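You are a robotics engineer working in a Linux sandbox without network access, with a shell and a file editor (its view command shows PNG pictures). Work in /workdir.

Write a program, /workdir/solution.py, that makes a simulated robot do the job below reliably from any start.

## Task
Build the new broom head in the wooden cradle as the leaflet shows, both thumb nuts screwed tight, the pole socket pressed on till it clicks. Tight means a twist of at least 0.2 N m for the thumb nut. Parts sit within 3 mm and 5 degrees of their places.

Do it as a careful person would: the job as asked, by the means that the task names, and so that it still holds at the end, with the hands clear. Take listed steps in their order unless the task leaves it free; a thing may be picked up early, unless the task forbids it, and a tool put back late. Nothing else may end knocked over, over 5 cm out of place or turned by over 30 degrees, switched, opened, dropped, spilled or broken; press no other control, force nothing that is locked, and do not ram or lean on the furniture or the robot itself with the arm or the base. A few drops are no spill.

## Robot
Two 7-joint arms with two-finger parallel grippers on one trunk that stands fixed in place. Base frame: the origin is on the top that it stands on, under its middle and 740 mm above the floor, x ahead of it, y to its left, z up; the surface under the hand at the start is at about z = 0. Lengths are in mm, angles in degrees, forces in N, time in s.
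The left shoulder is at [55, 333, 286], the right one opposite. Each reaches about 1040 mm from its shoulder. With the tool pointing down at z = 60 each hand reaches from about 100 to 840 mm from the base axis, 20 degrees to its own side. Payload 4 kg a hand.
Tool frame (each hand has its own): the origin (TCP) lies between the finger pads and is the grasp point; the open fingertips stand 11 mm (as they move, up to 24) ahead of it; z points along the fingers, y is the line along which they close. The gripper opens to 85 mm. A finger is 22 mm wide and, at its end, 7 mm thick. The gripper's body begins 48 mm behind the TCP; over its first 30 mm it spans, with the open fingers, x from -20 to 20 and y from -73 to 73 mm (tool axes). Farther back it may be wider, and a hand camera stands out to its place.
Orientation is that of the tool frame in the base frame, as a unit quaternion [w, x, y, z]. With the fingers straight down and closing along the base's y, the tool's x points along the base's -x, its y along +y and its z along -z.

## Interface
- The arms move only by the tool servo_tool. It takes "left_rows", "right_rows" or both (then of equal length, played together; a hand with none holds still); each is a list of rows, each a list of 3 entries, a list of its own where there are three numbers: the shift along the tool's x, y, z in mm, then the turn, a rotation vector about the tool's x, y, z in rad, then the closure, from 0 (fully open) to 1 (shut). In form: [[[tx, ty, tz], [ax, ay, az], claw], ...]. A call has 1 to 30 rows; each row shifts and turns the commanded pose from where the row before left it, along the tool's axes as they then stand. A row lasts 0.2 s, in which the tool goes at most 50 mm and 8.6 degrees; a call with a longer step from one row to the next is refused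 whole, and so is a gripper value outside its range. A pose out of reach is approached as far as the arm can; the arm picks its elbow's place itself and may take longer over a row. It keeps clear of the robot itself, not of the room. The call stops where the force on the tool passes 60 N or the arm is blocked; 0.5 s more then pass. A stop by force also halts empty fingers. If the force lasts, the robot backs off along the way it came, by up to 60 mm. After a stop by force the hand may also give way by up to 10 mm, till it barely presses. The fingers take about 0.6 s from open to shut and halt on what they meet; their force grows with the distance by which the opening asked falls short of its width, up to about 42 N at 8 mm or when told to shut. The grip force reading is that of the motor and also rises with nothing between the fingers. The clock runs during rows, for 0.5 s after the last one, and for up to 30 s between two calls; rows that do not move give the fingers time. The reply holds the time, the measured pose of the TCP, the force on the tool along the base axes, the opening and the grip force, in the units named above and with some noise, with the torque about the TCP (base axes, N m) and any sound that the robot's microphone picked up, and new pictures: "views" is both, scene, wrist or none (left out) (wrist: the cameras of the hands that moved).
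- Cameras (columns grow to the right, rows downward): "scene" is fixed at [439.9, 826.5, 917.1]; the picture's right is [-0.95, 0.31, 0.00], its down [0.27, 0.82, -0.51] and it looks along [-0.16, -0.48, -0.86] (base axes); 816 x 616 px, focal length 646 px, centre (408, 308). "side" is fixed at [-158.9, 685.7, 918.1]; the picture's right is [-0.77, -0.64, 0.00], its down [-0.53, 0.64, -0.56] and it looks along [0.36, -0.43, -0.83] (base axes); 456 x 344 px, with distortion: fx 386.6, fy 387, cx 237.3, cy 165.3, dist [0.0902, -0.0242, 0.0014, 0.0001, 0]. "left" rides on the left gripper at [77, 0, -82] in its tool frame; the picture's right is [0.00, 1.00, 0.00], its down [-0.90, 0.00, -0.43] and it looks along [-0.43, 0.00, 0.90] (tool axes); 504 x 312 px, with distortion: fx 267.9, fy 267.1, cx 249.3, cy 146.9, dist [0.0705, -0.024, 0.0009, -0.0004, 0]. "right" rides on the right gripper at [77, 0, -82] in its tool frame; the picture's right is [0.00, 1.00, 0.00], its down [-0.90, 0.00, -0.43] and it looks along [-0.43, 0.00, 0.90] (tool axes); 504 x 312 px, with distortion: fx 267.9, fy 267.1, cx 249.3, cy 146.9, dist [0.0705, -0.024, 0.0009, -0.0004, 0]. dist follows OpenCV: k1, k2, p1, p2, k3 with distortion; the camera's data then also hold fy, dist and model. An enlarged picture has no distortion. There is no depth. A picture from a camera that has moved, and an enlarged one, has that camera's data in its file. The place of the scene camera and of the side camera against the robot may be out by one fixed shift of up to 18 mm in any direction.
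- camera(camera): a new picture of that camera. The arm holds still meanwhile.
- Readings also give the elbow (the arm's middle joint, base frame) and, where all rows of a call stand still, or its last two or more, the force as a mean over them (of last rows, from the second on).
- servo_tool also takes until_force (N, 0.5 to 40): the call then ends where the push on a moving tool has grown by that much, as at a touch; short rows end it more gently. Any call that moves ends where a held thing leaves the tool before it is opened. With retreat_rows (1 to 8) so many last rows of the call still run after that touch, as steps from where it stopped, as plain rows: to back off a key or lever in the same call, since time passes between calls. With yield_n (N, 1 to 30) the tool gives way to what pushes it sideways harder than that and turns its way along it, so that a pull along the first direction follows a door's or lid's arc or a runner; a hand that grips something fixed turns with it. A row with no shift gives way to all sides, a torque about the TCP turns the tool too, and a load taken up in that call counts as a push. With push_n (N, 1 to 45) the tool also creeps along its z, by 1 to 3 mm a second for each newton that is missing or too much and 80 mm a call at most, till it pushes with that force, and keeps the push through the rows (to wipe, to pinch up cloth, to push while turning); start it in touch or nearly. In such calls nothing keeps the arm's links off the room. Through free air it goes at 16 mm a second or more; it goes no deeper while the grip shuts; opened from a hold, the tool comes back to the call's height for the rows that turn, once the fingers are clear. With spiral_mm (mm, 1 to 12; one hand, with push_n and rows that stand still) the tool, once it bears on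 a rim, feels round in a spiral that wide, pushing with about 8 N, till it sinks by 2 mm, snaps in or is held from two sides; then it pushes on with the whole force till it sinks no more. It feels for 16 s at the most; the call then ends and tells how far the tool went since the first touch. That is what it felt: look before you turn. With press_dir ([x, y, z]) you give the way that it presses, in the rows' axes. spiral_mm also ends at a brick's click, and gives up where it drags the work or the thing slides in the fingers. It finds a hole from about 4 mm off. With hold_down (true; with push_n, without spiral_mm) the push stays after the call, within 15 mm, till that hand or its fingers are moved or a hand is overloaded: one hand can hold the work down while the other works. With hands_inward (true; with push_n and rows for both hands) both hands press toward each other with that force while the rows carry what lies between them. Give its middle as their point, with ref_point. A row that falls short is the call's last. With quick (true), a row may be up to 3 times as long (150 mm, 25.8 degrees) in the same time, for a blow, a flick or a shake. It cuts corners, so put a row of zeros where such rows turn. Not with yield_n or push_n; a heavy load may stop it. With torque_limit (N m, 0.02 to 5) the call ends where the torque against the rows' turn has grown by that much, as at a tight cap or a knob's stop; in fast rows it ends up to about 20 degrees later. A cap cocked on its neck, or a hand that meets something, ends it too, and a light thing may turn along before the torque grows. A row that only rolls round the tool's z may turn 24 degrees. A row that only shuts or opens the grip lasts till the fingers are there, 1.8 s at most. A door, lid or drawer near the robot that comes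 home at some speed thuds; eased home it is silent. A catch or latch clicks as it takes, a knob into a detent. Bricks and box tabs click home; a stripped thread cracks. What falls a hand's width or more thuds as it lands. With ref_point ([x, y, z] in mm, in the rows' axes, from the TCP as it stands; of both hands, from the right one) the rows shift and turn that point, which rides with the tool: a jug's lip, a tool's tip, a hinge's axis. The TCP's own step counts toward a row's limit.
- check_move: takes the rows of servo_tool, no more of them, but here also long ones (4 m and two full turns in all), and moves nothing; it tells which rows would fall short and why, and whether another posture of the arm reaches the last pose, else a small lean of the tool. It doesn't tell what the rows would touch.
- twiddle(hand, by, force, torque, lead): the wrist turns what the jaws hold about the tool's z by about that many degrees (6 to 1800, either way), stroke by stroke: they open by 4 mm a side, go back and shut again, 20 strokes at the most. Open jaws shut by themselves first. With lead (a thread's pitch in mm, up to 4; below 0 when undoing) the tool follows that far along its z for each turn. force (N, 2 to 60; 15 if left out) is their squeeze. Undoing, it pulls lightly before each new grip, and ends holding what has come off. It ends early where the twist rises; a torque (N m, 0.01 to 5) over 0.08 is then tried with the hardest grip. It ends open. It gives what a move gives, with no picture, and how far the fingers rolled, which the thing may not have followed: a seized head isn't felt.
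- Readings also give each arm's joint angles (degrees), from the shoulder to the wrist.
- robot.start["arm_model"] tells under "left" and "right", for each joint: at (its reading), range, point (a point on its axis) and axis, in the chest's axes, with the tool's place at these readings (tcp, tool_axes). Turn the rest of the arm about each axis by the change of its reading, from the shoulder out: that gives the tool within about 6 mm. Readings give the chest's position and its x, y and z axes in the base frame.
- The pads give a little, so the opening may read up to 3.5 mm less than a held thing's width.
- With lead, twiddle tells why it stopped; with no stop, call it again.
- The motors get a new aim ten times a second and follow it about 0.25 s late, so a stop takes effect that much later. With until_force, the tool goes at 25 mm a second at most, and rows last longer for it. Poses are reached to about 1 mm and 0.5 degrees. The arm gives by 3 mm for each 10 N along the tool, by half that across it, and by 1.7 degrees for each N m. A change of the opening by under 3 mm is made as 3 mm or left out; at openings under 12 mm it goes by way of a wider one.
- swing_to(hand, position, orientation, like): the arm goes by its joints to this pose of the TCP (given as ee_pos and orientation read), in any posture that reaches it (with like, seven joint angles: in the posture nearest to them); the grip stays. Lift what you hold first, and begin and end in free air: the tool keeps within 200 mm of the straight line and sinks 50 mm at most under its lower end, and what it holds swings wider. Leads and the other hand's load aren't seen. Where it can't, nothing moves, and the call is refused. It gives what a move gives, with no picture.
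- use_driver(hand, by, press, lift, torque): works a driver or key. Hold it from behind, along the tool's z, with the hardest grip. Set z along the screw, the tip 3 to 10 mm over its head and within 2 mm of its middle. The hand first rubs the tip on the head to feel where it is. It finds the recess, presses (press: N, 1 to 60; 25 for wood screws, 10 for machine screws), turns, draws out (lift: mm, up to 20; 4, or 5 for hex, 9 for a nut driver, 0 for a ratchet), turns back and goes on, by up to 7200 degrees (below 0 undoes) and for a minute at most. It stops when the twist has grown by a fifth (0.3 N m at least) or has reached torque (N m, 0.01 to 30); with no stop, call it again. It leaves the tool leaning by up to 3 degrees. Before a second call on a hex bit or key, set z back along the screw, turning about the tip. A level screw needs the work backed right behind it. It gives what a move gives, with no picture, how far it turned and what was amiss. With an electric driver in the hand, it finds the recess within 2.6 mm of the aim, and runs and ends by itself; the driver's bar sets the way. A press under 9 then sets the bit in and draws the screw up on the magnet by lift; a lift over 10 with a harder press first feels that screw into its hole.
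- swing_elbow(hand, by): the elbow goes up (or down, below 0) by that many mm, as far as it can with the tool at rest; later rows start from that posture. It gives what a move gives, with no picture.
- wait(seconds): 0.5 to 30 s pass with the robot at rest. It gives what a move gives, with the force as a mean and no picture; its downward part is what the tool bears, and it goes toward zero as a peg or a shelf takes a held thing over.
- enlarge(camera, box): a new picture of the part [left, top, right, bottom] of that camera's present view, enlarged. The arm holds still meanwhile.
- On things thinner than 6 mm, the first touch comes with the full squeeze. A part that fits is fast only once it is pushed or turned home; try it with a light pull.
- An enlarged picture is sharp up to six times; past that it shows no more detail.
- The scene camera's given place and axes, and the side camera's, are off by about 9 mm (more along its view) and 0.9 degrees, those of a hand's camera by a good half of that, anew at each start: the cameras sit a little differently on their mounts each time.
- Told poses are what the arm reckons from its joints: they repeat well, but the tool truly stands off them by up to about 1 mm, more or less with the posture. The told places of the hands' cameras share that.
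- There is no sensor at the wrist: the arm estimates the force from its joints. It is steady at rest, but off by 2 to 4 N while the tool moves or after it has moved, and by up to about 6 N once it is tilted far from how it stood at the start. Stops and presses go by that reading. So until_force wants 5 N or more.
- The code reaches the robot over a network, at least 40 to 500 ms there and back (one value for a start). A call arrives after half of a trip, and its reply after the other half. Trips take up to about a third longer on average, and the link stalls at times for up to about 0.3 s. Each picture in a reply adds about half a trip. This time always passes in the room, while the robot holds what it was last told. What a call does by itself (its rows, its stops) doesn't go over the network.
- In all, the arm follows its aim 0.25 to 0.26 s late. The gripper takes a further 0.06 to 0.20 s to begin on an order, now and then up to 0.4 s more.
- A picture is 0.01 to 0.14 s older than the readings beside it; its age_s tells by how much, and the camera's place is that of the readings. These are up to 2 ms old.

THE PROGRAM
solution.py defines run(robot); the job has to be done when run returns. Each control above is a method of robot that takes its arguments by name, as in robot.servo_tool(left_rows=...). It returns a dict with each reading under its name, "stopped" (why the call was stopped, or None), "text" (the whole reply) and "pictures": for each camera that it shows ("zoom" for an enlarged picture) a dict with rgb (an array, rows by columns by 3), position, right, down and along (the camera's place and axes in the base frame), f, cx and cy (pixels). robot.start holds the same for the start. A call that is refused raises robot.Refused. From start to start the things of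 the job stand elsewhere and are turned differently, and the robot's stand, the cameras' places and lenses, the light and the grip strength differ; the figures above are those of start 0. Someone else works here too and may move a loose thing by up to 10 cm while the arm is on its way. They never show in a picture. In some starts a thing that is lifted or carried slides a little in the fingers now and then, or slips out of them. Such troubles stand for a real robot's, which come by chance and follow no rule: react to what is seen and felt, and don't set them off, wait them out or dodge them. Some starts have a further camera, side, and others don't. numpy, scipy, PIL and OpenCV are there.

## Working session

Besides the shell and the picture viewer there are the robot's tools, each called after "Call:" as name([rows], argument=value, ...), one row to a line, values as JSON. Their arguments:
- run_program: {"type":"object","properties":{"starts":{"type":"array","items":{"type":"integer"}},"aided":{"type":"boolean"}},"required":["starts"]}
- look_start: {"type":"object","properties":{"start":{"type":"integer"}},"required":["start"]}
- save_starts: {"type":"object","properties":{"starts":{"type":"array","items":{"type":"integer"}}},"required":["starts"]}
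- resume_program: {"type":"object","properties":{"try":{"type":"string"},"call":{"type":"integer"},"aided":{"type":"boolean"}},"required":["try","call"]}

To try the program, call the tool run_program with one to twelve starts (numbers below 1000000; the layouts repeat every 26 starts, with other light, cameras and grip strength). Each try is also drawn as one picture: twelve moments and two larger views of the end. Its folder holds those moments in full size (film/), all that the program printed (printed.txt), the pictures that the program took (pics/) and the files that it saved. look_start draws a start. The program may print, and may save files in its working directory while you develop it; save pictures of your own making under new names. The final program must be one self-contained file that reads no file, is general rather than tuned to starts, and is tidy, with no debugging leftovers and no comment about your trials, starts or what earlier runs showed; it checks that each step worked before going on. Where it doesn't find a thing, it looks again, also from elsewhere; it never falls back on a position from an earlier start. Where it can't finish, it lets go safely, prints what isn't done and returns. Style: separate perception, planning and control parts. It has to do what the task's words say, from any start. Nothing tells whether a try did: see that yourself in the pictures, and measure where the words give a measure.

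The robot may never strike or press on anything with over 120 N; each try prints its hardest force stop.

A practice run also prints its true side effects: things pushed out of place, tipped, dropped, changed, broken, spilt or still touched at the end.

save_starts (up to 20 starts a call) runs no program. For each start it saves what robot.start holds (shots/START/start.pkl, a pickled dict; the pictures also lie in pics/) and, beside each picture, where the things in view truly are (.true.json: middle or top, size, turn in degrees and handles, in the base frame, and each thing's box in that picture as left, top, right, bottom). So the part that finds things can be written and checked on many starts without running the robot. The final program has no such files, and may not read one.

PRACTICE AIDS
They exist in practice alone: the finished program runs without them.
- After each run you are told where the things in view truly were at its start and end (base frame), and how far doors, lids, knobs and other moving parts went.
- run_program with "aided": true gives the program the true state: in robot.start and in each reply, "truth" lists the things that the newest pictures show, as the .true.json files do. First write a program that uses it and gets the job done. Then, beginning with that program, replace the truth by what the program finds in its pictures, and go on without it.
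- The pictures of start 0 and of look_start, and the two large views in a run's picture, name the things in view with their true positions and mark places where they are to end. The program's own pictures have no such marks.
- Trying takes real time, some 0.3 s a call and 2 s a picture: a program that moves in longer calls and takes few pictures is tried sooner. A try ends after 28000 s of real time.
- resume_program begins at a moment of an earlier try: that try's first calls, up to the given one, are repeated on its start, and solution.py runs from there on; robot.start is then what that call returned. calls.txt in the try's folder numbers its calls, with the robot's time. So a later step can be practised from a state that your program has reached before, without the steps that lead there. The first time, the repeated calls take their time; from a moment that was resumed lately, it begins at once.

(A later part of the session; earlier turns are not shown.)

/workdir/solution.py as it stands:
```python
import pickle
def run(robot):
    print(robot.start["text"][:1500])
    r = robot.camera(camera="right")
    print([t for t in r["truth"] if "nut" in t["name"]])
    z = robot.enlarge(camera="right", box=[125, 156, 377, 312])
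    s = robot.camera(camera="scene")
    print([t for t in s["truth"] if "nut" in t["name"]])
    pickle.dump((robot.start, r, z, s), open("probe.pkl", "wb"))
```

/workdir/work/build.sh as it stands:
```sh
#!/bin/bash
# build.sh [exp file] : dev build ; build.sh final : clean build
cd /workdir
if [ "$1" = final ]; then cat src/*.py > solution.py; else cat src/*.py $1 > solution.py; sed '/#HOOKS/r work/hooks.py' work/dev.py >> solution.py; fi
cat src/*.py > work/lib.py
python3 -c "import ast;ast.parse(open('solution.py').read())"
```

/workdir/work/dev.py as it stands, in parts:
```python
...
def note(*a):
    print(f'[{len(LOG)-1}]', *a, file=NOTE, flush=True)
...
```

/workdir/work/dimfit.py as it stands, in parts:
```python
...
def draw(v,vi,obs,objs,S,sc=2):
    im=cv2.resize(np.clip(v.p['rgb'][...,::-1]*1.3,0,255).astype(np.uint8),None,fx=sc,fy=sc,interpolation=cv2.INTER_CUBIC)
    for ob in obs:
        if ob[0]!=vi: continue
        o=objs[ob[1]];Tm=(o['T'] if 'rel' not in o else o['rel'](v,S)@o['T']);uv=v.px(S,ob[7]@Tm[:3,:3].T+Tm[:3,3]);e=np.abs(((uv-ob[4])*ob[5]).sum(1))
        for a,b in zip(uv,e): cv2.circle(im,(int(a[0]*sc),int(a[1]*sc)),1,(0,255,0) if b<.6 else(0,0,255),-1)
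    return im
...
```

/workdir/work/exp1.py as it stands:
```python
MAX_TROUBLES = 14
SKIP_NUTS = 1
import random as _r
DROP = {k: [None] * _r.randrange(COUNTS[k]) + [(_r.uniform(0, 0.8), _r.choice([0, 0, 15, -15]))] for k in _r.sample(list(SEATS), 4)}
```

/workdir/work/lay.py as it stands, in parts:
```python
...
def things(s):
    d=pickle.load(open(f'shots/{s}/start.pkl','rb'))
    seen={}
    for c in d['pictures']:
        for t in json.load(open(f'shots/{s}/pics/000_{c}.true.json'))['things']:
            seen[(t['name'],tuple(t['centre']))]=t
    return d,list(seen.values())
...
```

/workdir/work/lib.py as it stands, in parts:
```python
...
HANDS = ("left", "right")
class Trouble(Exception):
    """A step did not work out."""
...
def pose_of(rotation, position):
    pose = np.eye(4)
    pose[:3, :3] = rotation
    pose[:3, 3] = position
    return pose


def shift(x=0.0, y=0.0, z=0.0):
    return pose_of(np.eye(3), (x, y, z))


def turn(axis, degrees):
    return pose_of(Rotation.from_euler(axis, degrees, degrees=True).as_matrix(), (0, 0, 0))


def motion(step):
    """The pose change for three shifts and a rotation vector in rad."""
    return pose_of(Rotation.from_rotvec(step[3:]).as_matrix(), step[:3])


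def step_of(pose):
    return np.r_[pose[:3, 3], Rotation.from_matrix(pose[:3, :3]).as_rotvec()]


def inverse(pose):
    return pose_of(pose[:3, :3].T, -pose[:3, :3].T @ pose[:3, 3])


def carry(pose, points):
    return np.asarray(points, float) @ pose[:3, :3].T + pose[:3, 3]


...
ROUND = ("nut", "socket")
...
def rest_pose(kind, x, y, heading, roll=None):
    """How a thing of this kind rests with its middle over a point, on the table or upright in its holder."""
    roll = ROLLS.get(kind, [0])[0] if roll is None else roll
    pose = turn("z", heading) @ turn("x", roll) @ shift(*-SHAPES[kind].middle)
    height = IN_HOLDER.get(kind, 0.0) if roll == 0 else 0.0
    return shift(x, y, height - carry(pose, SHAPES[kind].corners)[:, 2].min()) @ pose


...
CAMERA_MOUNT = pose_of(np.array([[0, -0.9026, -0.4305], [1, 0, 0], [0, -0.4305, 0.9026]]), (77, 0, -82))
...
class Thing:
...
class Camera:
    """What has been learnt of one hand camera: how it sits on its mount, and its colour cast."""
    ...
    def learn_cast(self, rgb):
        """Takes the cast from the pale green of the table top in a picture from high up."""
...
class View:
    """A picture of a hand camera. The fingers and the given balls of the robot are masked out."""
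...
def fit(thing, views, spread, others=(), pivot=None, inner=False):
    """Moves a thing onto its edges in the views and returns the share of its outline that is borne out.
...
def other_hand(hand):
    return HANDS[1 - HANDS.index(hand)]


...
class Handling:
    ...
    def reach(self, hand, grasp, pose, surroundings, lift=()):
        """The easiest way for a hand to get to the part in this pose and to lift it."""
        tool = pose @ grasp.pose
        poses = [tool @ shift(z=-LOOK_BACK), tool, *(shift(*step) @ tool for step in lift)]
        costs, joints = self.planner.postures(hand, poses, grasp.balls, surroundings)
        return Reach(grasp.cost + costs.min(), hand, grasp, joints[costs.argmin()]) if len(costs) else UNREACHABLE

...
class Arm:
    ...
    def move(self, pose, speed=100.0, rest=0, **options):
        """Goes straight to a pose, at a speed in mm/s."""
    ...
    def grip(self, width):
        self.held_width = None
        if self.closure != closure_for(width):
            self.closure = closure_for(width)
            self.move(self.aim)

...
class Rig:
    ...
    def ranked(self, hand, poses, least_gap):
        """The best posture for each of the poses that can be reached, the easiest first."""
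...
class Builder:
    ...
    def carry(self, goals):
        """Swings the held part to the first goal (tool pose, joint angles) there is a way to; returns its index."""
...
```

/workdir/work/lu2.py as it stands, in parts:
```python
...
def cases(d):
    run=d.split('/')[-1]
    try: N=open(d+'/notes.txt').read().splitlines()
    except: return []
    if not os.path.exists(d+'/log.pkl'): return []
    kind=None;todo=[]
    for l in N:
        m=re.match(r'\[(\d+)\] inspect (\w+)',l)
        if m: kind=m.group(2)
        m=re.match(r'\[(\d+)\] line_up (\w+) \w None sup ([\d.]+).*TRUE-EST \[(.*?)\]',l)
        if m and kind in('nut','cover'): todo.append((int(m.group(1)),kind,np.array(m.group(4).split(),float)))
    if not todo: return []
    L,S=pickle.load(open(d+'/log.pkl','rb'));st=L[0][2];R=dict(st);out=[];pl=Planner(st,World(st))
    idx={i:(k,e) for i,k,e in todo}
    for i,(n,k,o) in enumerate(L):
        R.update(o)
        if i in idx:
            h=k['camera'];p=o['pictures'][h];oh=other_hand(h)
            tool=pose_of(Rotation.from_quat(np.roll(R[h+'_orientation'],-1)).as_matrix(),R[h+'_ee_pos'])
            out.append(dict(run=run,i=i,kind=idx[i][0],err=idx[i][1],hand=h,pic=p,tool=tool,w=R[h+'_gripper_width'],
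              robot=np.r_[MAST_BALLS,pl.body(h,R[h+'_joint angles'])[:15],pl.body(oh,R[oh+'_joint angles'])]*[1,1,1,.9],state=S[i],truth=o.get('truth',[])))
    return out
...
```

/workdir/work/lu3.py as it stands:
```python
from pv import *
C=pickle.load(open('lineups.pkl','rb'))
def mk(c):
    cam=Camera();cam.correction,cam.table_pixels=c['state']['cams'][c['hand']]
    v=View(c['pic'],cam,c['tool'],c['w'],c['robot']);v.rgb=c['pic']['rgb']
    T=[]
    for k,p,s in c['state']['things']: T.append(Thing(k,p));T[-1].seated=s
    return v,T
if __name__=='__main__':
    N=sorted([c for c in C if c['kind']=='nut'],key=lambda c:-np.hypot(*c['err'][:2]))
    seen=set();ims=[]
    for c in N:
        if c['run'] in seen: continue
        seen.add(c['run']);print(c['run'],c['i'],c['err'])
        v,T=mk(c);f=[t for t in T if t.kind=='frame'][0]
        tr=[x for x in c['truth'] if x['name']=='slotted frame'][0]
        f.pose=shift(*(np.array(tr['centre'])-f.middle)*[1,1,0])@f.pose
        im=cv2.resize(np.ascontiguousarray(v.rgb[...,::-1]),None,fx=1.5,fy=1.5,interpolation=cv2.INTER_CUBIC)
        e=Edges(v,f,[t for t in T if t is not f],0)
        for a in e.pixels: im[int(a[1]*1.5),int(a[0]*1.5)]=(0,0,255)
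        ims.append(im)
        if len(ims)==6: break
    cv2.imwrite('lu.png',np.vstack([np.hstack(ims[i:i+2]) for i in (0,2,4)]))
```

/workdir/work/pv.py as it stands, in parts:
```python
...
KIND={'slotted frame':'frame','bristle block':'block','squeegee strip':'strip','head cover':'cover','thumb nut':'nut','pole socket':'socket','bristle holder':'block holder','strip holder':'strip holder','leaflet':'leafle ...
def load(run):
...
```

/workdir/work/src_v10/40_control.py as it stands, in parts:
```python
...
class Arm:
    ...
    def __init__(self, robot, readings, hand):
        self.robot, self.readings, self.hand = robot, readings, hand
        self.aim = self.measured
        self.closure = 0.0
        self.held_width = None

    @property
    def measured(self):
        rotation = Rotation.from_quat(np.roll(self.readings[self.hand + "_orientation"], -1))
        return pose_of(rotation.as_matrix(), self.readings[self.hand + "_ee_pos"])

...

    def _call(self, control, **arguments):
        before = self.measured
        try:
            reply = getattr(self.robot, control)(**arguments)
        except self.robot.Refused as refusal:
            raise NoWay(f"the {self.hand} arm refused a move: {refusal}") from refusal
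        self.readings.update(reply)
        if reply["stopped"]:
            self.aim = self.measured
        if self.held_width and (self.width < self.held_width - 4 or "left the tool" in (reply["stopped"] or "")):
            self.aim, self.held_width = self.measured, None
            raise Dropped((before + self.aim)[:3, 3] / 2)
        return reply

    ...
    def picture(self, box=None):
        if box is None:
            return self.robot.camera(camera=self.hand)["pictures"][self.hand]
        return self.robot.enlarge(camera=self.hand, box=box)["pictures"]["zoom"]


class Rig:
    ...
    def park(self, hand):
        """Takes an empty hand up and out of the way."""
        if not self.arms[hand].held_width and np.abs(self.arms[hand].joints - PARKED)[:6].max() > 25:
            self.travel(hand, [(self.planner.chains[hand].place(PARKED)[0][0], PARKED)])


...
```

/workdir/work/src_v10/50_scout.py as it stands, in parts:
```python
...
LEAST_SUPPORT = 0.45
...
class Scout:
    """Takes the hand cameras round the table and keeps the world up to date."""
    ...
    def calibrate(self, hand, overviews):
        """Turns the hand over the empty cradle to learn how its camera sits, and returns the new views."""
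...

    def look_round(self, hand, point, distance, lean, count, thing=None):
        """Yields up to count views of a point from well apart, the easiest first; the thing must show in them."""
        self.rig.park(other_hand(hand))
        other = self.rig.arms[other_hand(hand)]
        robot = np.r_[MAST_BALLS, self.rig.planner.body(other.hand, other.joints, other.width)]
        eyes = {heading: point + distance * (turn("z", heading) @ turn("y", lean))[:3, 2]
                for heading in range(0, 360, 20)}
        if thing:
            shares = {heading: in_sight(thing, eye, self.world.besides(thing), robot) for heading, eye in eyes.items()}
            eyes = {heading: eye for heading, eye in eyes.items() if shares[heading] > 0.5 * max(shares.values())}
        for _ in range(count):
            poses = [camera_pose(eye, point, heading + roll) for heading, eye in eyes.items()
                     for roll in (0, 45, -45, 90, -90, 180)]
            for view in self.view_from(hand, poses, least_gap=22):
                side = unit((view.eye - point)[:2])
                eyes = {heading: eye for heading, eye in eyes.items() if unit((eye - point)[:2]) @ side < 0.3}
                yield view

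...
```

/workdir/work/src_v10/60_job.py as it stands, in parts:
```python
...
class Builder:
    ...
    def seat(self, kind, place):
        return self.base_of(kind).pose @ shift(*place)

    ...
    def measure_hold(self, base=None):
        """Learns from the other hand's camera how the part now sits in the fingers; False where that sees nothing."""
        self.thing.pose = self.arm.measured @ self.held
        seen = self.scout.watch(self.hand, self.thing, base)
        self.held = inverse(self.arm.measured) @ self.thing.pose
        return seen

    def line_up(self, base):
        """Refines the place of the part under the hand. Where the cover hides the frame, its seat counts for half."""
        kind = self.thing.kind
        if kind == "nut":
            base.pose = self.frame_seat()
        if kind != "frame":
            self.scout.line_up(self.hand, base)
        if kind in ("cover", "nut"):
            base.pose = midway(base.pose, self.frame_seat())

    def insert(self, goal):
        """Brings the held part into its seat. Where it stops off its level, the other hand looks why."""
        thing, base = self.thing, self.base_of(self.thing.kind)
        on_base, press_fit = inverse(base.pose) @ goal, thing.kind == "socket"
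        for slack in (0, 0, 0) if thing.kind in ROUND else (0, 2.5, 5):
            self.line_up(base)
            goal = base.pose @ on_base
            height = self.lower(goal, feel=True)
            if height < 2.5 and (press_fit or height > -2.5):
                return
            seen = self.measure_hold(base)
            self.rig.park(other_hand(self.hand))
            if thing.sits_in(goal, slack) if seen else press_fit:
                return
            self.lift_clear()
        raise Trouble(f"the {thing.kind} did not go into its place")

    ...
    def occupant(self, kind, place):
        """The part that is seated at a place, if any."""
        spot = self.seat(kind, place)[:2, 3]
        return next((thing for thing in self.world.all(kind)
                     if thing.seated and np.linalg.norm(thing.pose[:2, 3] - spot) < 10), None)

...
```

Call:
resume_program(try="050_start25", call=318, aided=true)

```text
start 25: the program ran to its end; ended at 822 s after 3 calls; force stops 0; side effects: head nut0 is still touched; picture: runs/052_start25/film.png
truly, at the start (base frame, mm): slotted frame middle [422.0, 14.0, 25.0], turned -101.0 degrees; bristle block middle [163.0, 320.0, 50.0], turned -63.0 degrees; bristle block middle [213.0, 345.0, 50.0], turned -63.0 degrees; bristle block middle [208.0, 230.0, 50.0], turned -63.0 degrees; bristle block middle [258.0, 255.0, 50.0], turned -63.0 degrees; squeegee strip middle [439.0, 301.0, 50.0], turned -74.0 degrees; head cover middle [74.0, -190.0, 23.0], turned 156.0 degrees; thumb nut middle [376.0, -497.0, 8.0], turned 51.0 degrees; thumb nut middle [404.0, -207.0, 8.0], turned 124.0 degrees; pole socket middle [369.0, -375.0, 15.0], turned 41.0 degrees; strip holder middle [438.0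, 300.0, 15.0], turned -74.0 degrees; leaflet middle [624.0, -45.0, 133.0], turned -90.0 degrees; bristle holder middle [210.0, 288.0, 18.0], turned -63.0 degrees
truly, at the end (base frame, mm): slotted frame middle [299.0, -41.0, 99.0], turned -90.0 degrees; bristle block middle [282.0, 5.0, 64.0], turned -90.0 degrees; bristle block middle [283.0, -87.0, 64.0], turned -90.0 degrees; bristle block middle [315.0, 6.0, 64.0], turned -90.0 degrees; bristle block middle [315.0, -87.0, 64.0], turned -90.0 degrees; squeegee strip middle [299.0, -40.0, 64.0], turned -90.0 degrees; head cover middle [299.0, -41.0, 109.0], turned 90.0 degrees; thumb nut middle [376.0, -498.0, 48.0], turned 51.0 degrees; thumb nut middle [299.0, -143.0, 120.0], turned 104.0 degrees; pole socket middle [369.0, -375.0, 15.0], turned 41.0 degrees; refill carton middle [660.0, -480.0, 60.0], turned -96.0 degrees
clock: 820.9
left_ee_pos: [413.6, 328.7, 763.4]
left_orientation: [-0.002, 0.82, -0.001, 0.572]
left_ft_force: [-1.3, 0.3, 3.5]
left_moment: [0.55, 0.58, 0.32]
left_gripper_width: 85.1
left_grip_force: 0.1
left_joint angles: [-0.3, -24.9, -0.2, 74.7, 0.0, 60.4, 0.2]
left_elbow: [-117.0, 334.9, 668.0]
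right_ee_pos: [376.3, -497.0, 66.9]
right_orientation: [-0.002, -0.5, 0.866, -0.002]
right_ft_force: [-0.9, 0.6, 1.0]
right_moment: [-0.09, -0.05, 0.06]
right_gripper_width: 26.2
right_grip_force: 46.5
right_joint angles: [-20.1, 29.4, 10.2, 122.3, -9.7, 28.9, -82.5]
right_elbow: [253.0, -407.0, 652.1]
right joints allow a turn about the tool's z of: [150.0, -340.0]
chest position: [0.1, -0.1, 285.8]
chest axes: [[1.0, 0.0, 0.0], [0.0, 1.0, 0.0], [0.0, 0.0, 1.0]]
[{'name': 'thumb nut', 'centre': [376.0, -498.0, 48.0], 'size': [27.0, 27.0, 16.0], 'yaw': 51.0, 'tilt': 0, 'foot_top_z': [40.0, 57.0]}, {'name': 'thumb nut', 'centre': [299.0, -143.0, 120.0], 'size': [27.0, 27.0, 16.0], 'yaw': 104.0, 'tilt': 0, 'foot_top_z': [112.0, 128.0]}]
[{'name': 'thumb nut', 'centre': [376.0, -498.0, 48.0], 'size': [27.0, 27.0, 16.0], 'yaw': 51.0, 'tilt': 0, 'foot_top_z': [40.0, 56.0]}, {'name': 'thumb nut', 'centre': [299.0, -143.0, 120.0], 'size': [27.0, 27.0, 16.0], 'yaw': 104.0, 'tilt': 0, 'foot_top_z': [112.0, 128.0]}]
```

```bash
cd /workdir/work && cat > wd.py <<'E'
import re,glob,pickle,sys,os
from multiprocessing import Pool
import numpy as np
def cases(d):
    try: N=open(d+'/notes.txt').read().splitlines();L,S=pickle.load(open(d+'/log.pkl','rb'))
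    except: return []
    kind=None;out=[]
    for l in N:
        m=re.match(r'\[(\d+)\] inspect (\w+)',l)
        if m: kind=m.group(2)
        m=re.match(r'\[(\d+)\] pick (left|right) cost',l)
        if m:
            i,h=int(m.group(1)),m.group(2)
            cl=lambda j:L[j][1].get(h+'_rows',[[0,0,None]])[-1][2]
            j=i
            while cl(j-1)==1.0: j-=1
            W=[];first=None
            while j<len(L) and cl(j) in(1.0,None):
                if L[j][0]=='camera' and first is None: first=len(W)
                if h+'_gripper_width' in L[j][2]: W.append(L[j][2][h+'_gripper_width'])
                j+=1
            out.append((kind,d.split('/')[-1],i,W,first))
    return out
if __name__=='__main__':
    ds=[d for d in sorted(glob.glob('/workdir/runs/0*_start*')) if int(d.split('/')[-1][:3])>=30]
    with Pool(2) as p: C=sum(p.map(cases,ds),[])
    for k in('frame','strip','block','cover','nut','socket'):
        R=[c for c in C if c[0]==k and c[4] and min(c[3][:c[4]])>c[3][0]-4]
        d=np.array([c[3][0]-c[3][c[4]-1] for c in R]).round(1)
        print(k,len(R),dict(zip(*[x.tolist() for x in np.unique(d,return_counts=True)])))
        if k in('nut','socket'):
            print('  first',dict(zip(*[x.tolist() for x in np.unique([c[3][0] for c in R],return_counts=True)])))
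            for c,e in zip(R,d):
                if abs(e)>1: print('  ',c[1:3],c[3][:c[4]+4])
E
python3 wd.py
```

```text
frame 2 {0.0: 2}
strip 67 {0.0: 27, 0.2: 1, 0.3: 7, 0.4: 21, 0.5: 3, 0.6: 4, 0.8: 4}
block 262 {0.0: 262}
cover 65 {0.0: 65}
nut 131 {0.0: 124, 0.2: 1, 0.4: 2, 0.5: 3, 0.6: 1}
  first {25.8: 1, 25.9: 8, 26.0: 10, 26.1: 5, 26.2: 8, 26.3: 5, 26.4: 11, 26.5: 14, 26.6: 3, 26.7: 13, 26.8: 28, 26.9: 20, 27.0: 4, 28.1: 1}
socket 63 {0.0: 58, 0.4: 2, 0.5: 2, 0.7: 1}
  first {28.8: 10, 28.9: 3, 29.0: 1, 29.1: 2, 29.2: 6, 29.3: 4, 29.4: 2, 29.5: 3, 29.6: 7, 29.7: 8, 29.9: 5, 30.0: 9, 30.1: 3}
```

```bash
cd /workdir/work && sed -e "s/_gripper_width/_grip_force/g" -e "s/>c\[3\]\[0\]-4/>5/" -e "s/\.round(1)/.round(0)/" -e "s/if abs(e)>1:/if abs(e)>4:/" -e "/first',dict/d" wd.py > wf.py && python3 wf.py
sed -i "s/kind in('nut','cover')/kind in('nut','cover','socket')/" lu2.py && python3 lu2.py
cat > lu7.py <<'E'
from lu3 import *
def chk(v,th,tool,T):
    return fit(Thing(th.kind,th.pose),[v],[3,1.5,3,0,0,0],[],tool)
for kind in('nut','socket'):
    R=[]
    for c in [c for c in C if c['kind']==kind]:
        v,T=mk(c);th=min([t for t in T if t.kind==kind],key=lambda t:np.linalg.norm(t.middle-c['tool'][:3,3]))
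        tr=min([np.array(x['centre'])-th.middle for x in c['truth'] if KIND.get(x['name'])==kind]or[np.zeros(3)],key=np.linalg.norm)
        R.append((chk(v,th,c['tool'],T),c['run'],c['i'],tr,v,th))
    R.sort(key=lambda r:r[0]);print(kind,np.percentile([r[0] for r in R],[0,3,10,25,50,90]))
    for r in R[:8]: print('  %.2f'%r[0],*r[1:4])
    print(' slid',[(round(r[0],2),r[3].round(0).tolist()) for r in R if np.linalg.norm(r[3])>3.5])
    cv2.imwrite(f'lu_{kind}.png',np.vstack([np.hstack([draw(r[4],[r[5]],2)[240:,300:700] for r in R[i:i+4]]) for i in(0,4)]))
st,r,z,s=pickle.load(open('/workdir/runs/051_start25/probe.pkl','rb'))
tool=pose_of(Rotation.from_quat(np.roll(st['right_orientation'],-1)).as_matrix(),st['right_ee_pos'])
v=View(r['pictures']['right'],Camera(),tool,st['right_gripper_width'])
print('wedged',chk(v,Thing('nut',shift(*tool[:3,3])@shift(z=-26.5)),tool,[]))
st,r,z,s=pickle.load(open('/workdir/runs/052_start25/probe.pkl','rb'))
tool=pose_of(Rotation.from_quat(np.roll(st['right_orientation'],-1)).as_matrix(),st['right_ee_pos'])
v=View(r['pictures']['right'],Camera(),tool,st['right_gripper_width'])
print('good',chk(v,Thing('nut',shift(*tool[:3,3])@shift(z=-26.5)),tool,[]))
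E
python3 lu7.py
```

```text
frame 2 {-1.0: 1, 0.0: 1}
strip 67 {-1.0: 4, 0.0: 52, 1.0: 11}
block 262 {-1.0: 33, 0.0: 210, 1.0: 19}
cover 65 {-1.0: 4, -0.0: 56, 1.0: 5}
nut 131 {-1.0: 13, 0.0: 108, 1.0: 10}
socket 63 {-2.0: 1, -1.0: 3, -0.0: 54, 1.0: 5}
240
nut [0.   0.59 0.62 0.63 0.65 0.71]
  0.00 040_start2629 383 [ 0.11 -0.11  1.13]
  0.29 046_start13086 535 [  0.94   0.76 -10.34]
  0.45 044_start10547 477 [ 0.39 -0.17 -1.15]
  0.59 038_start590 304 [1.   0.31 0.49]
  0.60 041_start5286 274 [ 0.65 -0.17 -0.9 ]
  0.60 048_start26149 399 [0.33 0.05 0.67]
  0.61 042_start7891 608 [-0.91  0.5  -0.5 ]
  0.61 046_start13142 529 [ 0.17 -0.58 -0.3 ]
 slid [(0.29, [1.0, 1.0, -10.0]), (0.62, [3.0, 1.0, 3.0])]
socket [0.55 0.65 0.68 0.71 0.75 0.81]
  0.55 048_start26058 427 [-0.69  1.15 -1.8 ]
  0.64 046_start13028 765 [-1.5  -0.52 -1.42]
  0.66 044_start10489 536 [-0.39  0.33 -0.03]
  0.66 044_start10432 490 [-1.3   1.02 -0.45]
  0.67 039_start874 389 [ 0.29 -0.71 -0.5 ]
  0.67 038_start561 357 [ 1.37 -1.46 -0.7 ]
  0.68 047_start2711 568 [0.59 0.14 0.54]
  0.69 047_start845 402 [-0.36 -1.41 -0.36]
 slid []
wedged 0.32826245173249574
good 0.6296167058438925
```

View /workdir/work/lu_nut.png

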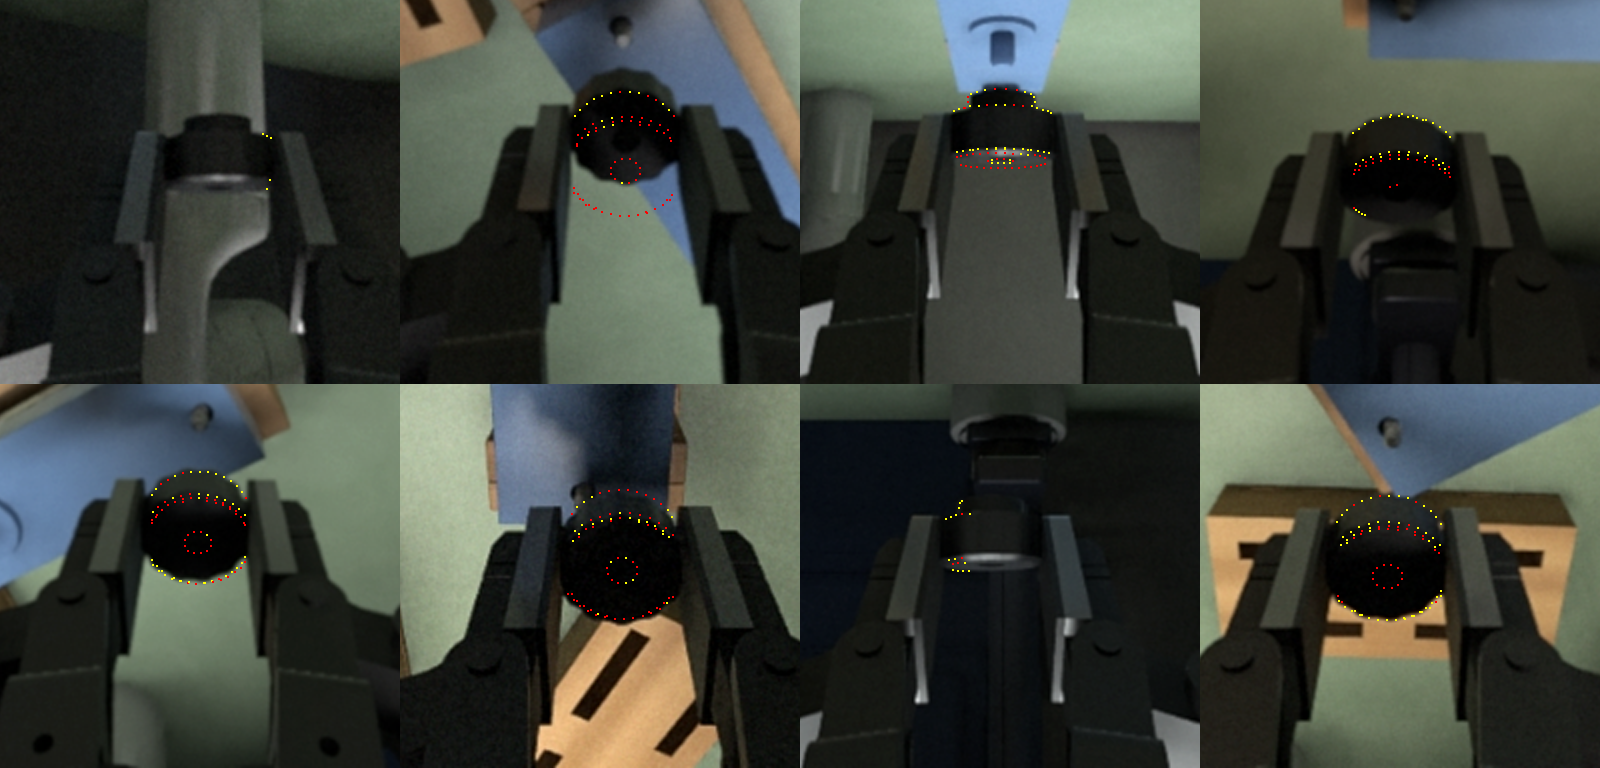

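```bash
cd /workdir/work && cat > wg.py <<'E'
import wd,wf,glob,numpy as np
from multiprocessing import Pool
def both(d): return list(zip(wd.cases(d),wf.cases(d)))
if __name__=='__main__':
    ds=[d for d in sorted(glob.glob('/workdir/runs/0*_start*')) if int(d.split('/')[-1][:3])>=30]
    with Pool(2) as p: C=sum(p.map(both,ds),[])
    for k in('nut','socket'):
        R=[(a,b) for a,b in C if a[0]==k and a[4] and min(a[3])>a[3][0]-4]
        dw=np.array([np.abs(np.array(a[3])-a[3][0]).max() for a,b in R]);df=np.array([np.abs(np.array(b[3])-b[3][0]).max() for a,b in R])
        print(k,len(R),np.percentile(dw,[50,90,97,100]),np.percentile(df,[50,90,97,100]),'force',np.percentile([b[3][0] for a,b in R],[0,50,100]))
        for (a,b),x,y in zip(R,dw,df):
            if x>.9 or y>2.5: print('  ',a[1:3],a[4],a[3][:14],b[3][:14])
E
python3 wg.py; grep -n "def opening_for" -A4 ../src/*.py; grep -n "held_width" ../src/*.py; sed -n 1,60p ../src/35_grasps.py
```

```text
nut 131 [0.   0.3  0.51 0.8 ] [ 0.7  1.   1.2 29.6] force [35.6 43.5 50.3]
   ('040_start2711', 376) 4 [26.3, 26.3, 26.3, 26.3, 26.3, 26.3, 26.3, 26.3, 26.3] [39.7, 39.5, 10.1, 40.1, 39.5, 39.7, 39.7, 39.6, 40.0]
socket 63 [0.  0.  0.5 0.7] [0.6   1.1   1.428 6.1  ] force [35.6 43.4 50. ]
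   ('044_start10403', 505) 5 [29.9, 29.9, 29.9, 29.9, 29.9, 29.9, 29.9, 29.9] [41.7, 42.3, 35.6, 42.3, 41.9, 41.3, 41.8, 41.7]
../src/35_grasps.py:33:def opening_for(width):
../src/35_grasps.py-34-    return min(width + 16, 85.0)
../src/35_grasps.py-35-
../src/35_grasps.py-36-
../src/35_grasps.py-37-def closing_directions(thing, grip):
../src/40_control.py:16:        self.held_width = None
../src/40_control.py:40:        if self.held_width and (self.width < self.held_width - 4 or "left the tool" in (reply["stopped"] or "")):
../src/40_control.py:41:            self.aim, self.held_width = self.measured, None
../src/40_control.py:93:        self.held_width = None
../src/40_control.py:188:        if not self.arms[hand].held_width and np.abs(self.arms[hand].joints - PARKED)[:6].max() > 25:
../src/60_job.py:76:        self.hand, arm.held_width = reach.hand, arm.width
../src/60_job.py:206:        if self.arm.held_width:
# ---- Grasps

LOOK_BACK = 125.0  # how far a hand stands back from a part to look at it
PAD_MARGIN = 1.5  # how far the pads keep off a part till they close
DOWN = turn("x", 180)
# How far a part has to be above its seat to be free of it.
SEAT_DEPTH = {"frame": 8, "strip": 67, "block": 67, "cover": 37, "nut": 6, "socket": 6}
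# The rolls at which a fallen round part may be set down in between, so as to turn it over.
TURNING_ROLLS = {"nut": [90], "socket": [0]}
MEETING_POINTS = [(400, 0, 340), (400, 130, 340), (400, -130, 340), (350, 0, 450)]


class Grasp(NamedTuple):
    """The tool's pose on a part, the part's width there, and whether the part can be seated from it."""
    cost: float
    pose: np.ndarray
    width: float
    seating: bool

    @property
    def balls(self):
        return hand_balls(opening_for(self.width))


class Reach(NamedTuple):
    """How a hand gets to a part: its grasp, and the posture in which it first stands back from it."""
    cost: float
    hand: str
    grasp: Grasp
    joints: np.ndarray


def opening_for(width):
    return min(width + 16, 85.0)


def closing_directions(thing, grip):
    """The lines along which the fingers may close on a thing as it lies."""
    axis = thing.pose[:3, 2]
    if thing.kind not in ROUND or grip.closing is UPWARD:
        lines = [thing.pose[:3, :3] @ grip.closing]
    elif abs(axis[2]) > 0.7:
        lines = [thing.pose[:3, :3] @ turn("z", heading)[:3, 0] for heading in range(0, 180, 30)]
    else:
        lines = [Rotation.from_rotvec(axis * roll, degrees=True).apply(unit(np.cross(axis, UPWARD)))
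                 for roll in (0, -12, 12, -24, 24)]
    return [side * line for line in lines for side in SIDES if abs(line[2]) < 0.8]


def slant(direction):
    """The angle of a direction from straight down."""
    return np.degrees(np.arccos(np.clip(-direction[2], -1, 1)))


def tip_corners(width):
    """The outer corners of the fingertips, opened for this width, about the middle between them."""
    return np.array([(x, side * (opening_for(width) / 2 + 7), 0) for x in (-11, 11) for side in SIDES])


def deepest(thing, grip, tips, supports):
```

```bash
cd /workdir && python3 - <<'E'
def edit(p,*pairs):
    s=open(p).read()
    for a,b in pairs:
        assert s.count(a)==1,a
        s=s.replace(a,b)
    open(p,'w').write(s)
edit('src/40_control.py',
('''        self.closure = 0.0
        self.held_width = None

''','''        self.closure = 0.0
        self.held_width = self.held_force = None

'''),
('''    def _call(self, control, **arguments):
''','''    @property
    def grip_force(self):
        return self.readings[self.hand + "_grip_force"]

    @property
    def grip_changed(self):
        return abs(self.width - self.held_width) > 1.1 or abs(self.grip_force - self.held_force) > 5

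    def _call(self, control, **arguments):
'''))
edit('src/50_scout.py',
('''    def look_round(self, hand, point, distance, lean, count, thing=None):
''','''    def sees_held(self, hand, thing):
        """Whether the hand's own camera shows a held thing where it is thought to be."""
        arm = self.rig.arms[hand]
        view = View(arm.picture(), self.cameras[hand], arm.measured, arm.width)
        return fit(Thing(thing.kind, thing.pose), [view], [3, 1.5, 3, 0, 0, 0], pivot=arm.measured) > LEAST_SUPPORT

    def look_round(self, hand, point, distance, lean, count, thing=None):
'''))
edit('src/60_job.py',
('''        self.hand, arm.held_width = reach.hand, arm.width
''','''        self.hand, arm.held_width, arm.held_force = reach.hand, arm.width, arm.grip_force
'''),
('''    def line_up(self, base):
''','''    def off_pads(self):
        """Whether the grip feels as it does when a round part has slid up between the fingers."""
        return self.thing.kind in ROUND and self.arm.grip_changed

    def check_hold(self):
        """Makes sure that a round part, which could roll away, is still between the pads."""
        if self.off_pads():
            raise Trouble(f"the {self.thing.kind} has slid off the pads")
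        if self.thing.kind in ROUND and not self.scout.sees_held(self.hand, self.thing):
            if not self.measure_hold():
                raise Trouble(f"the {self.thing.kind} was not seen in the fingers")
            self.rig.park(other_hand(self.hand))

    def line_up(self, base):
'''),
('''            self.line_up(base)
            goal = base.pose @ on_base
''','''            self.check_hold()
            self.line_up(base)
            goal = base.pose @ on_base
'''),
('''            if height < 2.5 and (press_fit or height > -2.5):
''','''            if height < 2.5 and (press_fit or height > -2.5) and not self.off_pads():
'''))
E
awk 'length>120' src/*.py; work/build.sh work/exp0.py; cd work; cat > cal25.py <<'E'
from pv import *
import re
d='/workdir/runs/050_start25/pics/'
P=sorted(glob.glob(d+'*.png'),key=lambda s:int(re.findall(r'\d+',s.split('/')[-1])[0]))
cr=Thing('cradle',rest_pose('cradle',300,-40,-90))
out={}
for h in HANDS:
    cam=Camera();V=[]
    for p in [p for p in P if p.endswith(h+'.png')][:10]:
        j=json.load(open(p[:-3]+'json'));j['rgb']=cv2.imread(p)[...,::-1]
        told=pose_of(Rotation.from_matrix(np.c_[j['right'],j['down'],j['along']]).as_matrix(),j['position'])
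        cam.learn_cast(j['rgb']);V.append(View(j,cam,told@inverse(CAMERA_MOUNT),85))
    print(calibrate(V,cr,[]),cr.middle,step_of(cam.correction));out[h]=(step_of(cam.correction).round(5).tolist(),np.median(cam.table_pixels,0).round(4).tolist())
open('exp3.py','w').write('CAMS = %r\n'%out+'''
MAX_TROUBLES = 6
STOP_AFTER = 'socket'
def _survey(s):
    b = B[0]; w = s.world; w.floor = 0.0; w.left, w.right, w.back = 762, -640, 690
    for h in HANDS: s.cameras[h].correction = motion(np.array(CAMS[h][0])); s.cameras[h].table_pixels = np.array([CAMS[h][1]] * 5000)
    def add(k, p, seated=False):
        t = Thing(k, p); t.seated = seated; w.things.append(t); return t
    for k, *a in [('cradle', 300, -40, -90), ('leaflet', 624, -45, -90), ('carton', 660, -480, -96), ('strip holder', 439, 300, -74), ('block holder', 210, 288, -63), ('socket', 369, -375, 131)]: add(k, rest_pose(k, *a))
    for k, p in b.to_do[:7]: add(k, b.seat(k, p), True)
    add('nut', shift(299, -143, 112), True)
    nut = add('nut', shift(376, -497, 0)); nut.origins.append(nut.pose)
    b.to_do = [e for e in b.to_do[7:] if not b.occupant(*e)]
    b.hand = 'right'; a = b.arm; a.closure, a.held_width, a.held_force = 1.0, 26.2, 46.5
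    b.held = inverse(a.measured) @ shift(*a.measured[:3, 3]) @ shift(z=-26.5); nut.pose = a.measured @ b.held
    def first(kind, place):
        del b.bring; b.thing = nut
        note('sees_held', s.sees_held('right', nut))
        held = b.held; note('measure_hold', b.measure_hold()); b.held = held; nut.pose = a.measured @ held
        b.insert(shift(*b.seat(kind, place)[:3, 3]))
    b.bring = first
Scout.survey = _survey
''')
E
python3 cal25.py; cd ..; work/build.sh work/exp3.py
```

```text
0.7922495921074958 [301.19 -39.55  40.76] [-4.74 -2.38  1.1   0.    0.   -0.  ]
0.7556151822354581 [299.77 -39.48  40.71] [0.78 0.03 3.42 0.   0.   0.01]
```

Call:
resume_program(try="050_start25", call=319, aided=true)

```text
start 25: the program crashed; ended at 1102 s after 65 calls; force stops 0; side effects: none; picture: runs/053_start25/film.png
truly, at the start (base frame, mm): slotted frame middle [422.0, 14.0, 25.0], turned -101.0 degrees; bristle block middle [163.0, 320.0, 50.0], turned -63.0 degrees; bristle block middle [213.0, 345.0, 50.0], turned -63.0 degrees; bristle block middle [208.0, 230.0, 50.0], turned -63.0 degrees; bristle block middle [258.0, 255.0, 50.0], turned -63.0 degrees; squeegee strip middle [439.0, 301.0, 50.0], turned -74.0 degrees; head cover middle [74.0, -190.0, 23.0], turned 156.0 degrees; thumb nut middle [376.0, -497.0, 8.0], turned 51.0 degrees; thumb nut middle [404.0, -207.0, 8.0], turned 124.0 degrees; pole socket middle [369.0, -375.0, 15.0], turned 41.0 degrees; strip holder middle [438.0, 300.0, 15.0], turned -74.0 degrees; leaflet middle [624.0, -45.0, 133.0], turned -90.0 degrees; bristle holder middle [210.0, 288.0, 18.0], turned -63.0 degrees
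truly, at the end (base frame, mm): slotted frame middle [300.0, -39.0, 99.0], turned -89.0 degrees; bristle block middle [283.0, 7.0, 64.0], turned -89.0 degrees; bristle block middle [285.0, -85.0, 64.0], turned -89.0 degrees; bristle block middle [316.0, 7.0, 64.0], turned -89.0 degrees; bristle block middle [318.0, -85.0, 64.0], turned -89.0 degrees; squeegee strip middle [300.0, -39.0, 64.0], turned -89.0 degrees; head cover middle [300.0, -39.0, 109.0], turned 91.0 degrees; thumb nut middle [299.0, 63.0, 120.0], turned 173.0 degrees; thumb nut middle [301.0, -141.0, 120.0], turned 105.0 degrees; pole socket middle [369.0, -375.0, 15.0], turned 41.0 degrees; leaflet middle [624.0, -45.0, 133.0], turned -90.0 degrees; strip holder middle [439.0, 300.0, 15.0], turned -74.0 degrees; bristle holder middle [210.0, 288.0, 18.0], turned -63.0 degrees
stop
```

```bash
cd /workdir; cut -c1-200 runs/053_start25/notes.txt
```

```text
[1] sees_held True
[8] watch nut r True sup 0.60 mid [304.   66.  183.5] moved [ 2.6  4.2  2.1  0.7 -0.1  0. ] TRUE-EST [-2.  -4.  -1.5]
[8] measure_hold True
[10] line_up frame r None sup 0.77 mid [299.1 -38.2  98.5] moved [-1.8 -0.9 -0.   0.  -0.  -0.2] TRUE-EST [-0.1 -2.8  0.5]
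[13] touch_down err [-0.3 -0.   5.5] F [-4.2, 1.0, 2.1]
[14] feel_round [-1.8 -1.  -4.6]
[15] touch_down err [0.3 0.  0.7] F [-1.1, 1.3, 0.5]
[15] plan 
[20] inspect nut r True sup 0.85 mid [298.6  63.6 126.2] moved [ 0.5  1.7  0.   0.  -0.  -0. ] TRUE-EST [ 0.4 -0.6 -0.2]
[23] inspect nut r True sup 0.80 mid [298.8  63.3 126.2] moved [ 0.2 -0.2 -0.   0.   0.  -0. ] TRUE-EST [ 0.2 -0.3 -0.2]
[29] pick right cost 0.0 tilt 0 w 25.8 t 876
[32] line_up frame r None sup 0.82 mid [298.3 -37.9  98.5] moved [-2.1 -1.7  0.   0.   0.   0.4] TRUE-EST [ 0.7 -1.1  4.5]
[35] touch_down err [-0.2  0.3  8.8] F [-2.7, 0.2, 0.5]
[36] feel_round [ 0.3 -2.4 -7.8]
[37] touch_down err [0.  0.1 1. ] F [-2.2, 0.0, 3.0]
[47] examine nut r True sup 0.71 mid [299.5  63.8 126.7] moved [ 0.3  3.   0.2  0.4  1.  -0. ] TRUE-EST [ 0.5 -0.8 -0.7]
[47] bring ----- seated True h 1.2 real 132
[50] inspect nut r True sup 0.85 mid [300.   63.3 126.7] moved [ 0.5 -0.5  0.  -0.  -0.   0. ] TRUE-EST [-0.  -0.3 -0.7]
[54]    976s/245 twidd r [299.6, 62.0, 142.0] w 39.1 j7 -175.3 F[-2.1, 0.7, 2.3] M[-0.15, -0.27, 0.07]   fingers rolled: 930.0 strokes: 6
[55]    1050s/372 twidd r [298.1, 63.1, 141.4] w 39.1 j7 -175.4 F[-0.5, -1.1, -0.1] M[0.15, -0.07, 0.03]   fingers rolled: 900.0 strokes: 6
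[56]    1090s/437 twidd r [300.0, 62.9, 140.6] w 39.1 j7 -121.7 F[-2.3, 1.3, 0.3] M[-0.21, -0.36, 0.09]  the twist at the wrist rose to the torque asked for fingers rolled: 322.0 strokes: 4
[65] examine nut r True sup 0.75 mid [299.1  63.2 121. ] moved [-0.9 -0.  -5.7  0.4 -0.1 -0. ] TRUE-EST [-0.1 -0.2 -1. ]
[65] fasten ----- None h 1.1
```

```bash
cd /workdir && python3 - <<'E'
import pickle
L,S=pickle.load(open('runs/053_start25/log.pkl','rb'))
print([l for l in L[0][2]['text'].splitlines() if not l.startswith(('left','chest'))])
E
tail -3 runs/051_start25/calls.txt; head -3 runs/053_start25/calls.txt;  sed -n 317,322p runs/053_start25/calls.txt
python3 - <<'E'
p='/workdir/work/exp3.py';s=open(p).read()
s=s.replace("        note('sees_held'","        note('start', a.width, a.grip_force)\n        if not a.grip_changed: raise SystemExit('not wedged')\n        note('sees_held'")
s=s.replace("STOP_AFTER","SKIP_NUTS = 1\nVERBOSE = 1\nSTOP_AFTER")
open(p,'w').write(s)
E
work/build.sh work/exp3.py
```

```text
['clock: 825.1', 'right_ee_pos: [301.4, 61.9, 199.9]', 'right_orientation: [-0.001, 0.966, 0.257, 0.002]', 'right_ft_force: [-1.1, 0.5, 0.1]', 'right_moment: [-0.08, -0.27, -0.07]', 'right_gripper_width: 26.2', 'right_grip_force: 46.5', 'right_joint angles: [50.6, 26.8, -11.4, 93.0, 6.0, 60.6, -33.9]', 'right_elbow: [184.0, -188.0, 662.1]']
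320 825.3 s camera
321 825.7 s enlarge
322 826.0 s camera
1 7.1 s swing_to
2 9.0 s swing_to
3 11.0 s swing_to
317 820.0 s servo_tool
318 820.9 s servo_tool
319 825.1 s swing_to
320 825.3 s camera
321 828.5 s swing_to
322 828.7 s camera
```

Call:
resume_program(try="051_start25", call=319, aided=true)

```text
start 25: the program crashed; ended at 825 s after 0 calls; force stops 0; side effects: head nut0 is still touched; picture: runs/054_start25/film.png
truly, at the start (base frame, mm): slotted frame middle [422.0, 14.0, 25.0], turned -101.0 degrees; bristle block middle [163.0, 320.0, 50.0], turned -63.0 degrees; bristle block middle [213.0, 345.0, 50.0], turned -63.0 degrees; bristle block middle [208.0, 230.0, 50.0], turned -63.0 degrees; bristle block middle [258.0, 255.0, 50.0], turned -63.0 degrees; squeegee strip middle [439.0, 301.0, 50.0], turned -74.0 degrees; head cover middle [74.0, -190.0, 23.0], turned 156.0 degrees; thumb nut middle [376.0, -497.0, 8.0], turned 51.0 degrees; thumb nut middle [404.0, -207.0, 8.0], turned 124.0 degrees; pole socket middle [369.0, -375.0, 15.0], turned 41.0 degrees; strip holder middle [438.0, 300.0, 15.0], turned -74.0 degrees; leaflet middle [624.0, -45.0, 133.0], turned -90.0 degrees; bristle holder middle [210.0, 288.0, 18.0], turned -63.0 degrees
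truly, at the end (base frame, mm): slotted frame middle [299.0, -41.0, 99.0], turned -90.0 degrees; bristle block middle [282.0, 5.0, 64.0], turned -90.0 degrees; bristle block middle [283.0, -87.0, 64.0], turned -90.0 degrees; bristle block middle [315.0, 6.0, 64.0], turned -90.0 degrees; bristle block middle [315.0, -87.0, 64.0], turned -90.0 degrees; head cover middle [299.0, -41.0, 109.0], turned 90.0 degrees; thumb nut middle [302.0, 62.0, 182.0], turned -162.0 degrees; thumb nut middle [299.0, -143.0, 120.0], turned 104.0 degrees; pole socket middle [369.0, -375.0, 15.0], turned 41.0 degrees; bristle holder middle [210.0, 288.0, 18.0], turned -63.0 degrees; strip holder middle [439.0, 300.0, 15.0], turned -74.0 degrees; leaflet middle [624.0, -45.0, 133.0], turned -90.0 degrees
not wedged
```

Call:
resume_program(try="050_start24", call=1, aided=true)

```text
start 24: the program crashed; ended at 75 s after 54 calls; force stops 0; side effects: none; picture: runs/055_start24/film.png
truly, at the start (base frame, mm): slotted frame middle [388.0, -23.0, 25.0], turned 106.0 degrees; bristle block middle [186.0, 302.0, 50.0], turned -68.0 degrees; bristle block middle [238.0, 324.0, 50.0], turned -68.0 degrees; bristle block middle [224.0, 210.0, 50.0], turned -68.0 degrees; bristle block middle [276.0, 231.0, 50.0], turned -68.0 degrees; squeegee strip middle [391.0, 300.0, 50.0], turned -93.0 degrees; head cover middle [192.0, -447.0, 23.0], turned 6.0 degrees; thumb nut middle [398.0, -406.0, 8.0], turned 105.0 degrees; thumb nut middle [92.0, -204.0, 8.0], turned 148.0 degrees; pole socket middle [327.0, -180.0, 15.0], turned 157.0 degrees; leaflet middle [565.0, -37.0, 133.0], turned -91.0 degrees; strip holder middle [390.0, 300.0, 15.0], turned -93.0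 degrees; bristle holder middle [231.0, 267.0, 18.0], turned -68.0 degrees; refill carton middle [610.0, -480.0, 60.0], turned -96.0 degrees
truly, at the end (base frame, mm): slotted frame middle [388.0, -23.0, 25.0], turned 106.0 degrees; bristle block middle [186.0, 302.0, 50.0], turned -68.0 degrees; bristle block middle [238.0, 324.0, 50.0], turned -68.0 degrees; bristle block middle [224.0, 210.0, 50.0], turned -68.0 degrees; bristle block middle [276.0, 231.0, 50.0], turned -68.0 degrees; squeegee strip middle [391.0, 300.0, 50.0], turned -93.0 degrees; head cover middle [192.0, -447.0, 23.0], turned 6.0 degrees; thumb nut middle [398.0, -406.0, 8.0], turned 105.0 degrees; thumb nut middle [92.0, -204.0, 8.0], turned 148.0 degrees; pole socket middle [327.0, -180.0, 15.0], turned 157.0 degrees; bristle holder middle [231.0, 267.0, 18.0], turned -68.0 degrees; leaflet middle [565.0, -37.0, 133.0], turned -91.0 degrees; strip holder middle [390.0, 300.0, 15.0], turned -93.0 degrees
While fitting the nut: the nut has slid off the pads.
While fitting the nut: the head is no longer in the cradle.
While fitting the nut: the fingers did not close on the frame.
While fitting the nut: the head is no longer in the cradle.
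While fitting the nut: the head is no longer in the cradle.
While fitting the nut: the head is no longer in the cradle.
While fitting the nut: the head is no longer in the cradle.
too many troubles
```

Call:
resume_program(try="050_start25", call=319, aided=true)

```text
start 25: the program crashed; ended at 825 s after 0 calls; force stops 0; side effects: head nut0 is still touched; picture: runs/056_start25/film.png
truly, at the start (base frame, mm): slotted frame middle [422.0, 14.0, 25.0], turned -101.0 degrees; bristle block middle [163.0, 320.0, 50.0], turned -63.0 degrees; bristle block middle [213.0, 345.0, 50.0], turned -63.0 degrees; bristle block middle [208.0, 230.0, 50.0], turned -63.0 degrees; bristle block middle [258.0, 255.0, 50.0], turned -63.0 degrees; squeegee strip middle [439.0, 301.0, 50.0], turned -74.0 degrees; head cover middle [74.0, -190.0, 23.0], turned 156.0 degrees; thumb nut middle [376.0, -497.0, 8.0], turned 51.0 degrees; thumb nut middle [404.0, -207.0, 8.0], turned 124.0 degrees; pole socket middle [369.0, -375.0, 15.0], turned 41.0 degrees; strip holder middle [438.0, 300.0, 15.0], turned -74.0 degrees; leaflet middle [624.0, -45.0, 133.0], turned -90.0 degrees; bristle holder middle [210.0, 288.0, 18.0], turned -63.0 degrees
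truly, at the end (base frame, mm): slotted frame middle [299.0, -41.0, 99.0], turned -90.0 degrees; bristle block middle [282.0, 5.0, 64.0], turned -90.0 degrees; bristle block middle [283.0, -87.0, 64.0], turned -90.0 degrees; bristle block middle [315.0, 6.0, 64.0], turned -90.0 degrees; bristle block middle [315.0, -87.0, 64.0], turned -90.0 degrees; head cover middle [299.0, -41.0, 109.0], turned 90.0 degrees; thumb nut middle [302.0, 62.0, 182.0], turned -160.0 degrees; thumb nut middle [299.0, -143.0, 120.0], turned 104.0 degrees; pole socket middle [369.0, -375.0, 15.0], turned 41.0 degrees; bristle holder middle [210.0, 288.0, 18.0], turned -63.0 degrees; strip holder middle [439.0, 300.0, 15.0], turned -74.0 degrees; leaflet middle [624.0, -45.0, 133.0], turned -90.0 degrees
not wedged
```

```bash
cd /workdir; cut -c1-150 runs/056_start25/notes.txt | grep -v swing | head -60
```

```text
[0] start 26.2 46.5
```

```bash
cd /workdir && python3 - <<'E'
p='/workdir/work/exp3.py';s=open(p).read()
s=s.replace("        note('start'","""        back = (a.measured, a.joints)
        b.carry(b.rig.ranked('right', [shift(620, -300, 800) @ turn('z', h) for h in (0, 90, 180, 270)] + [shift(480, -330, 950) @ turn('z', h) for h in (0, 90, 180, 270)], 10))
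        a.grip(33); a.move(a.aim, rest=3); a.grip(0); a.held_width = a.width; b.carry([back]); a.held_width = 26.2
        note('start'""").replace("        if not a.grip_changed: raise SystemExit('not wedged')\n","")
open(p,'w').write(s)
E
work/build.sh work/exp3.py
```

```text
(no output)
```

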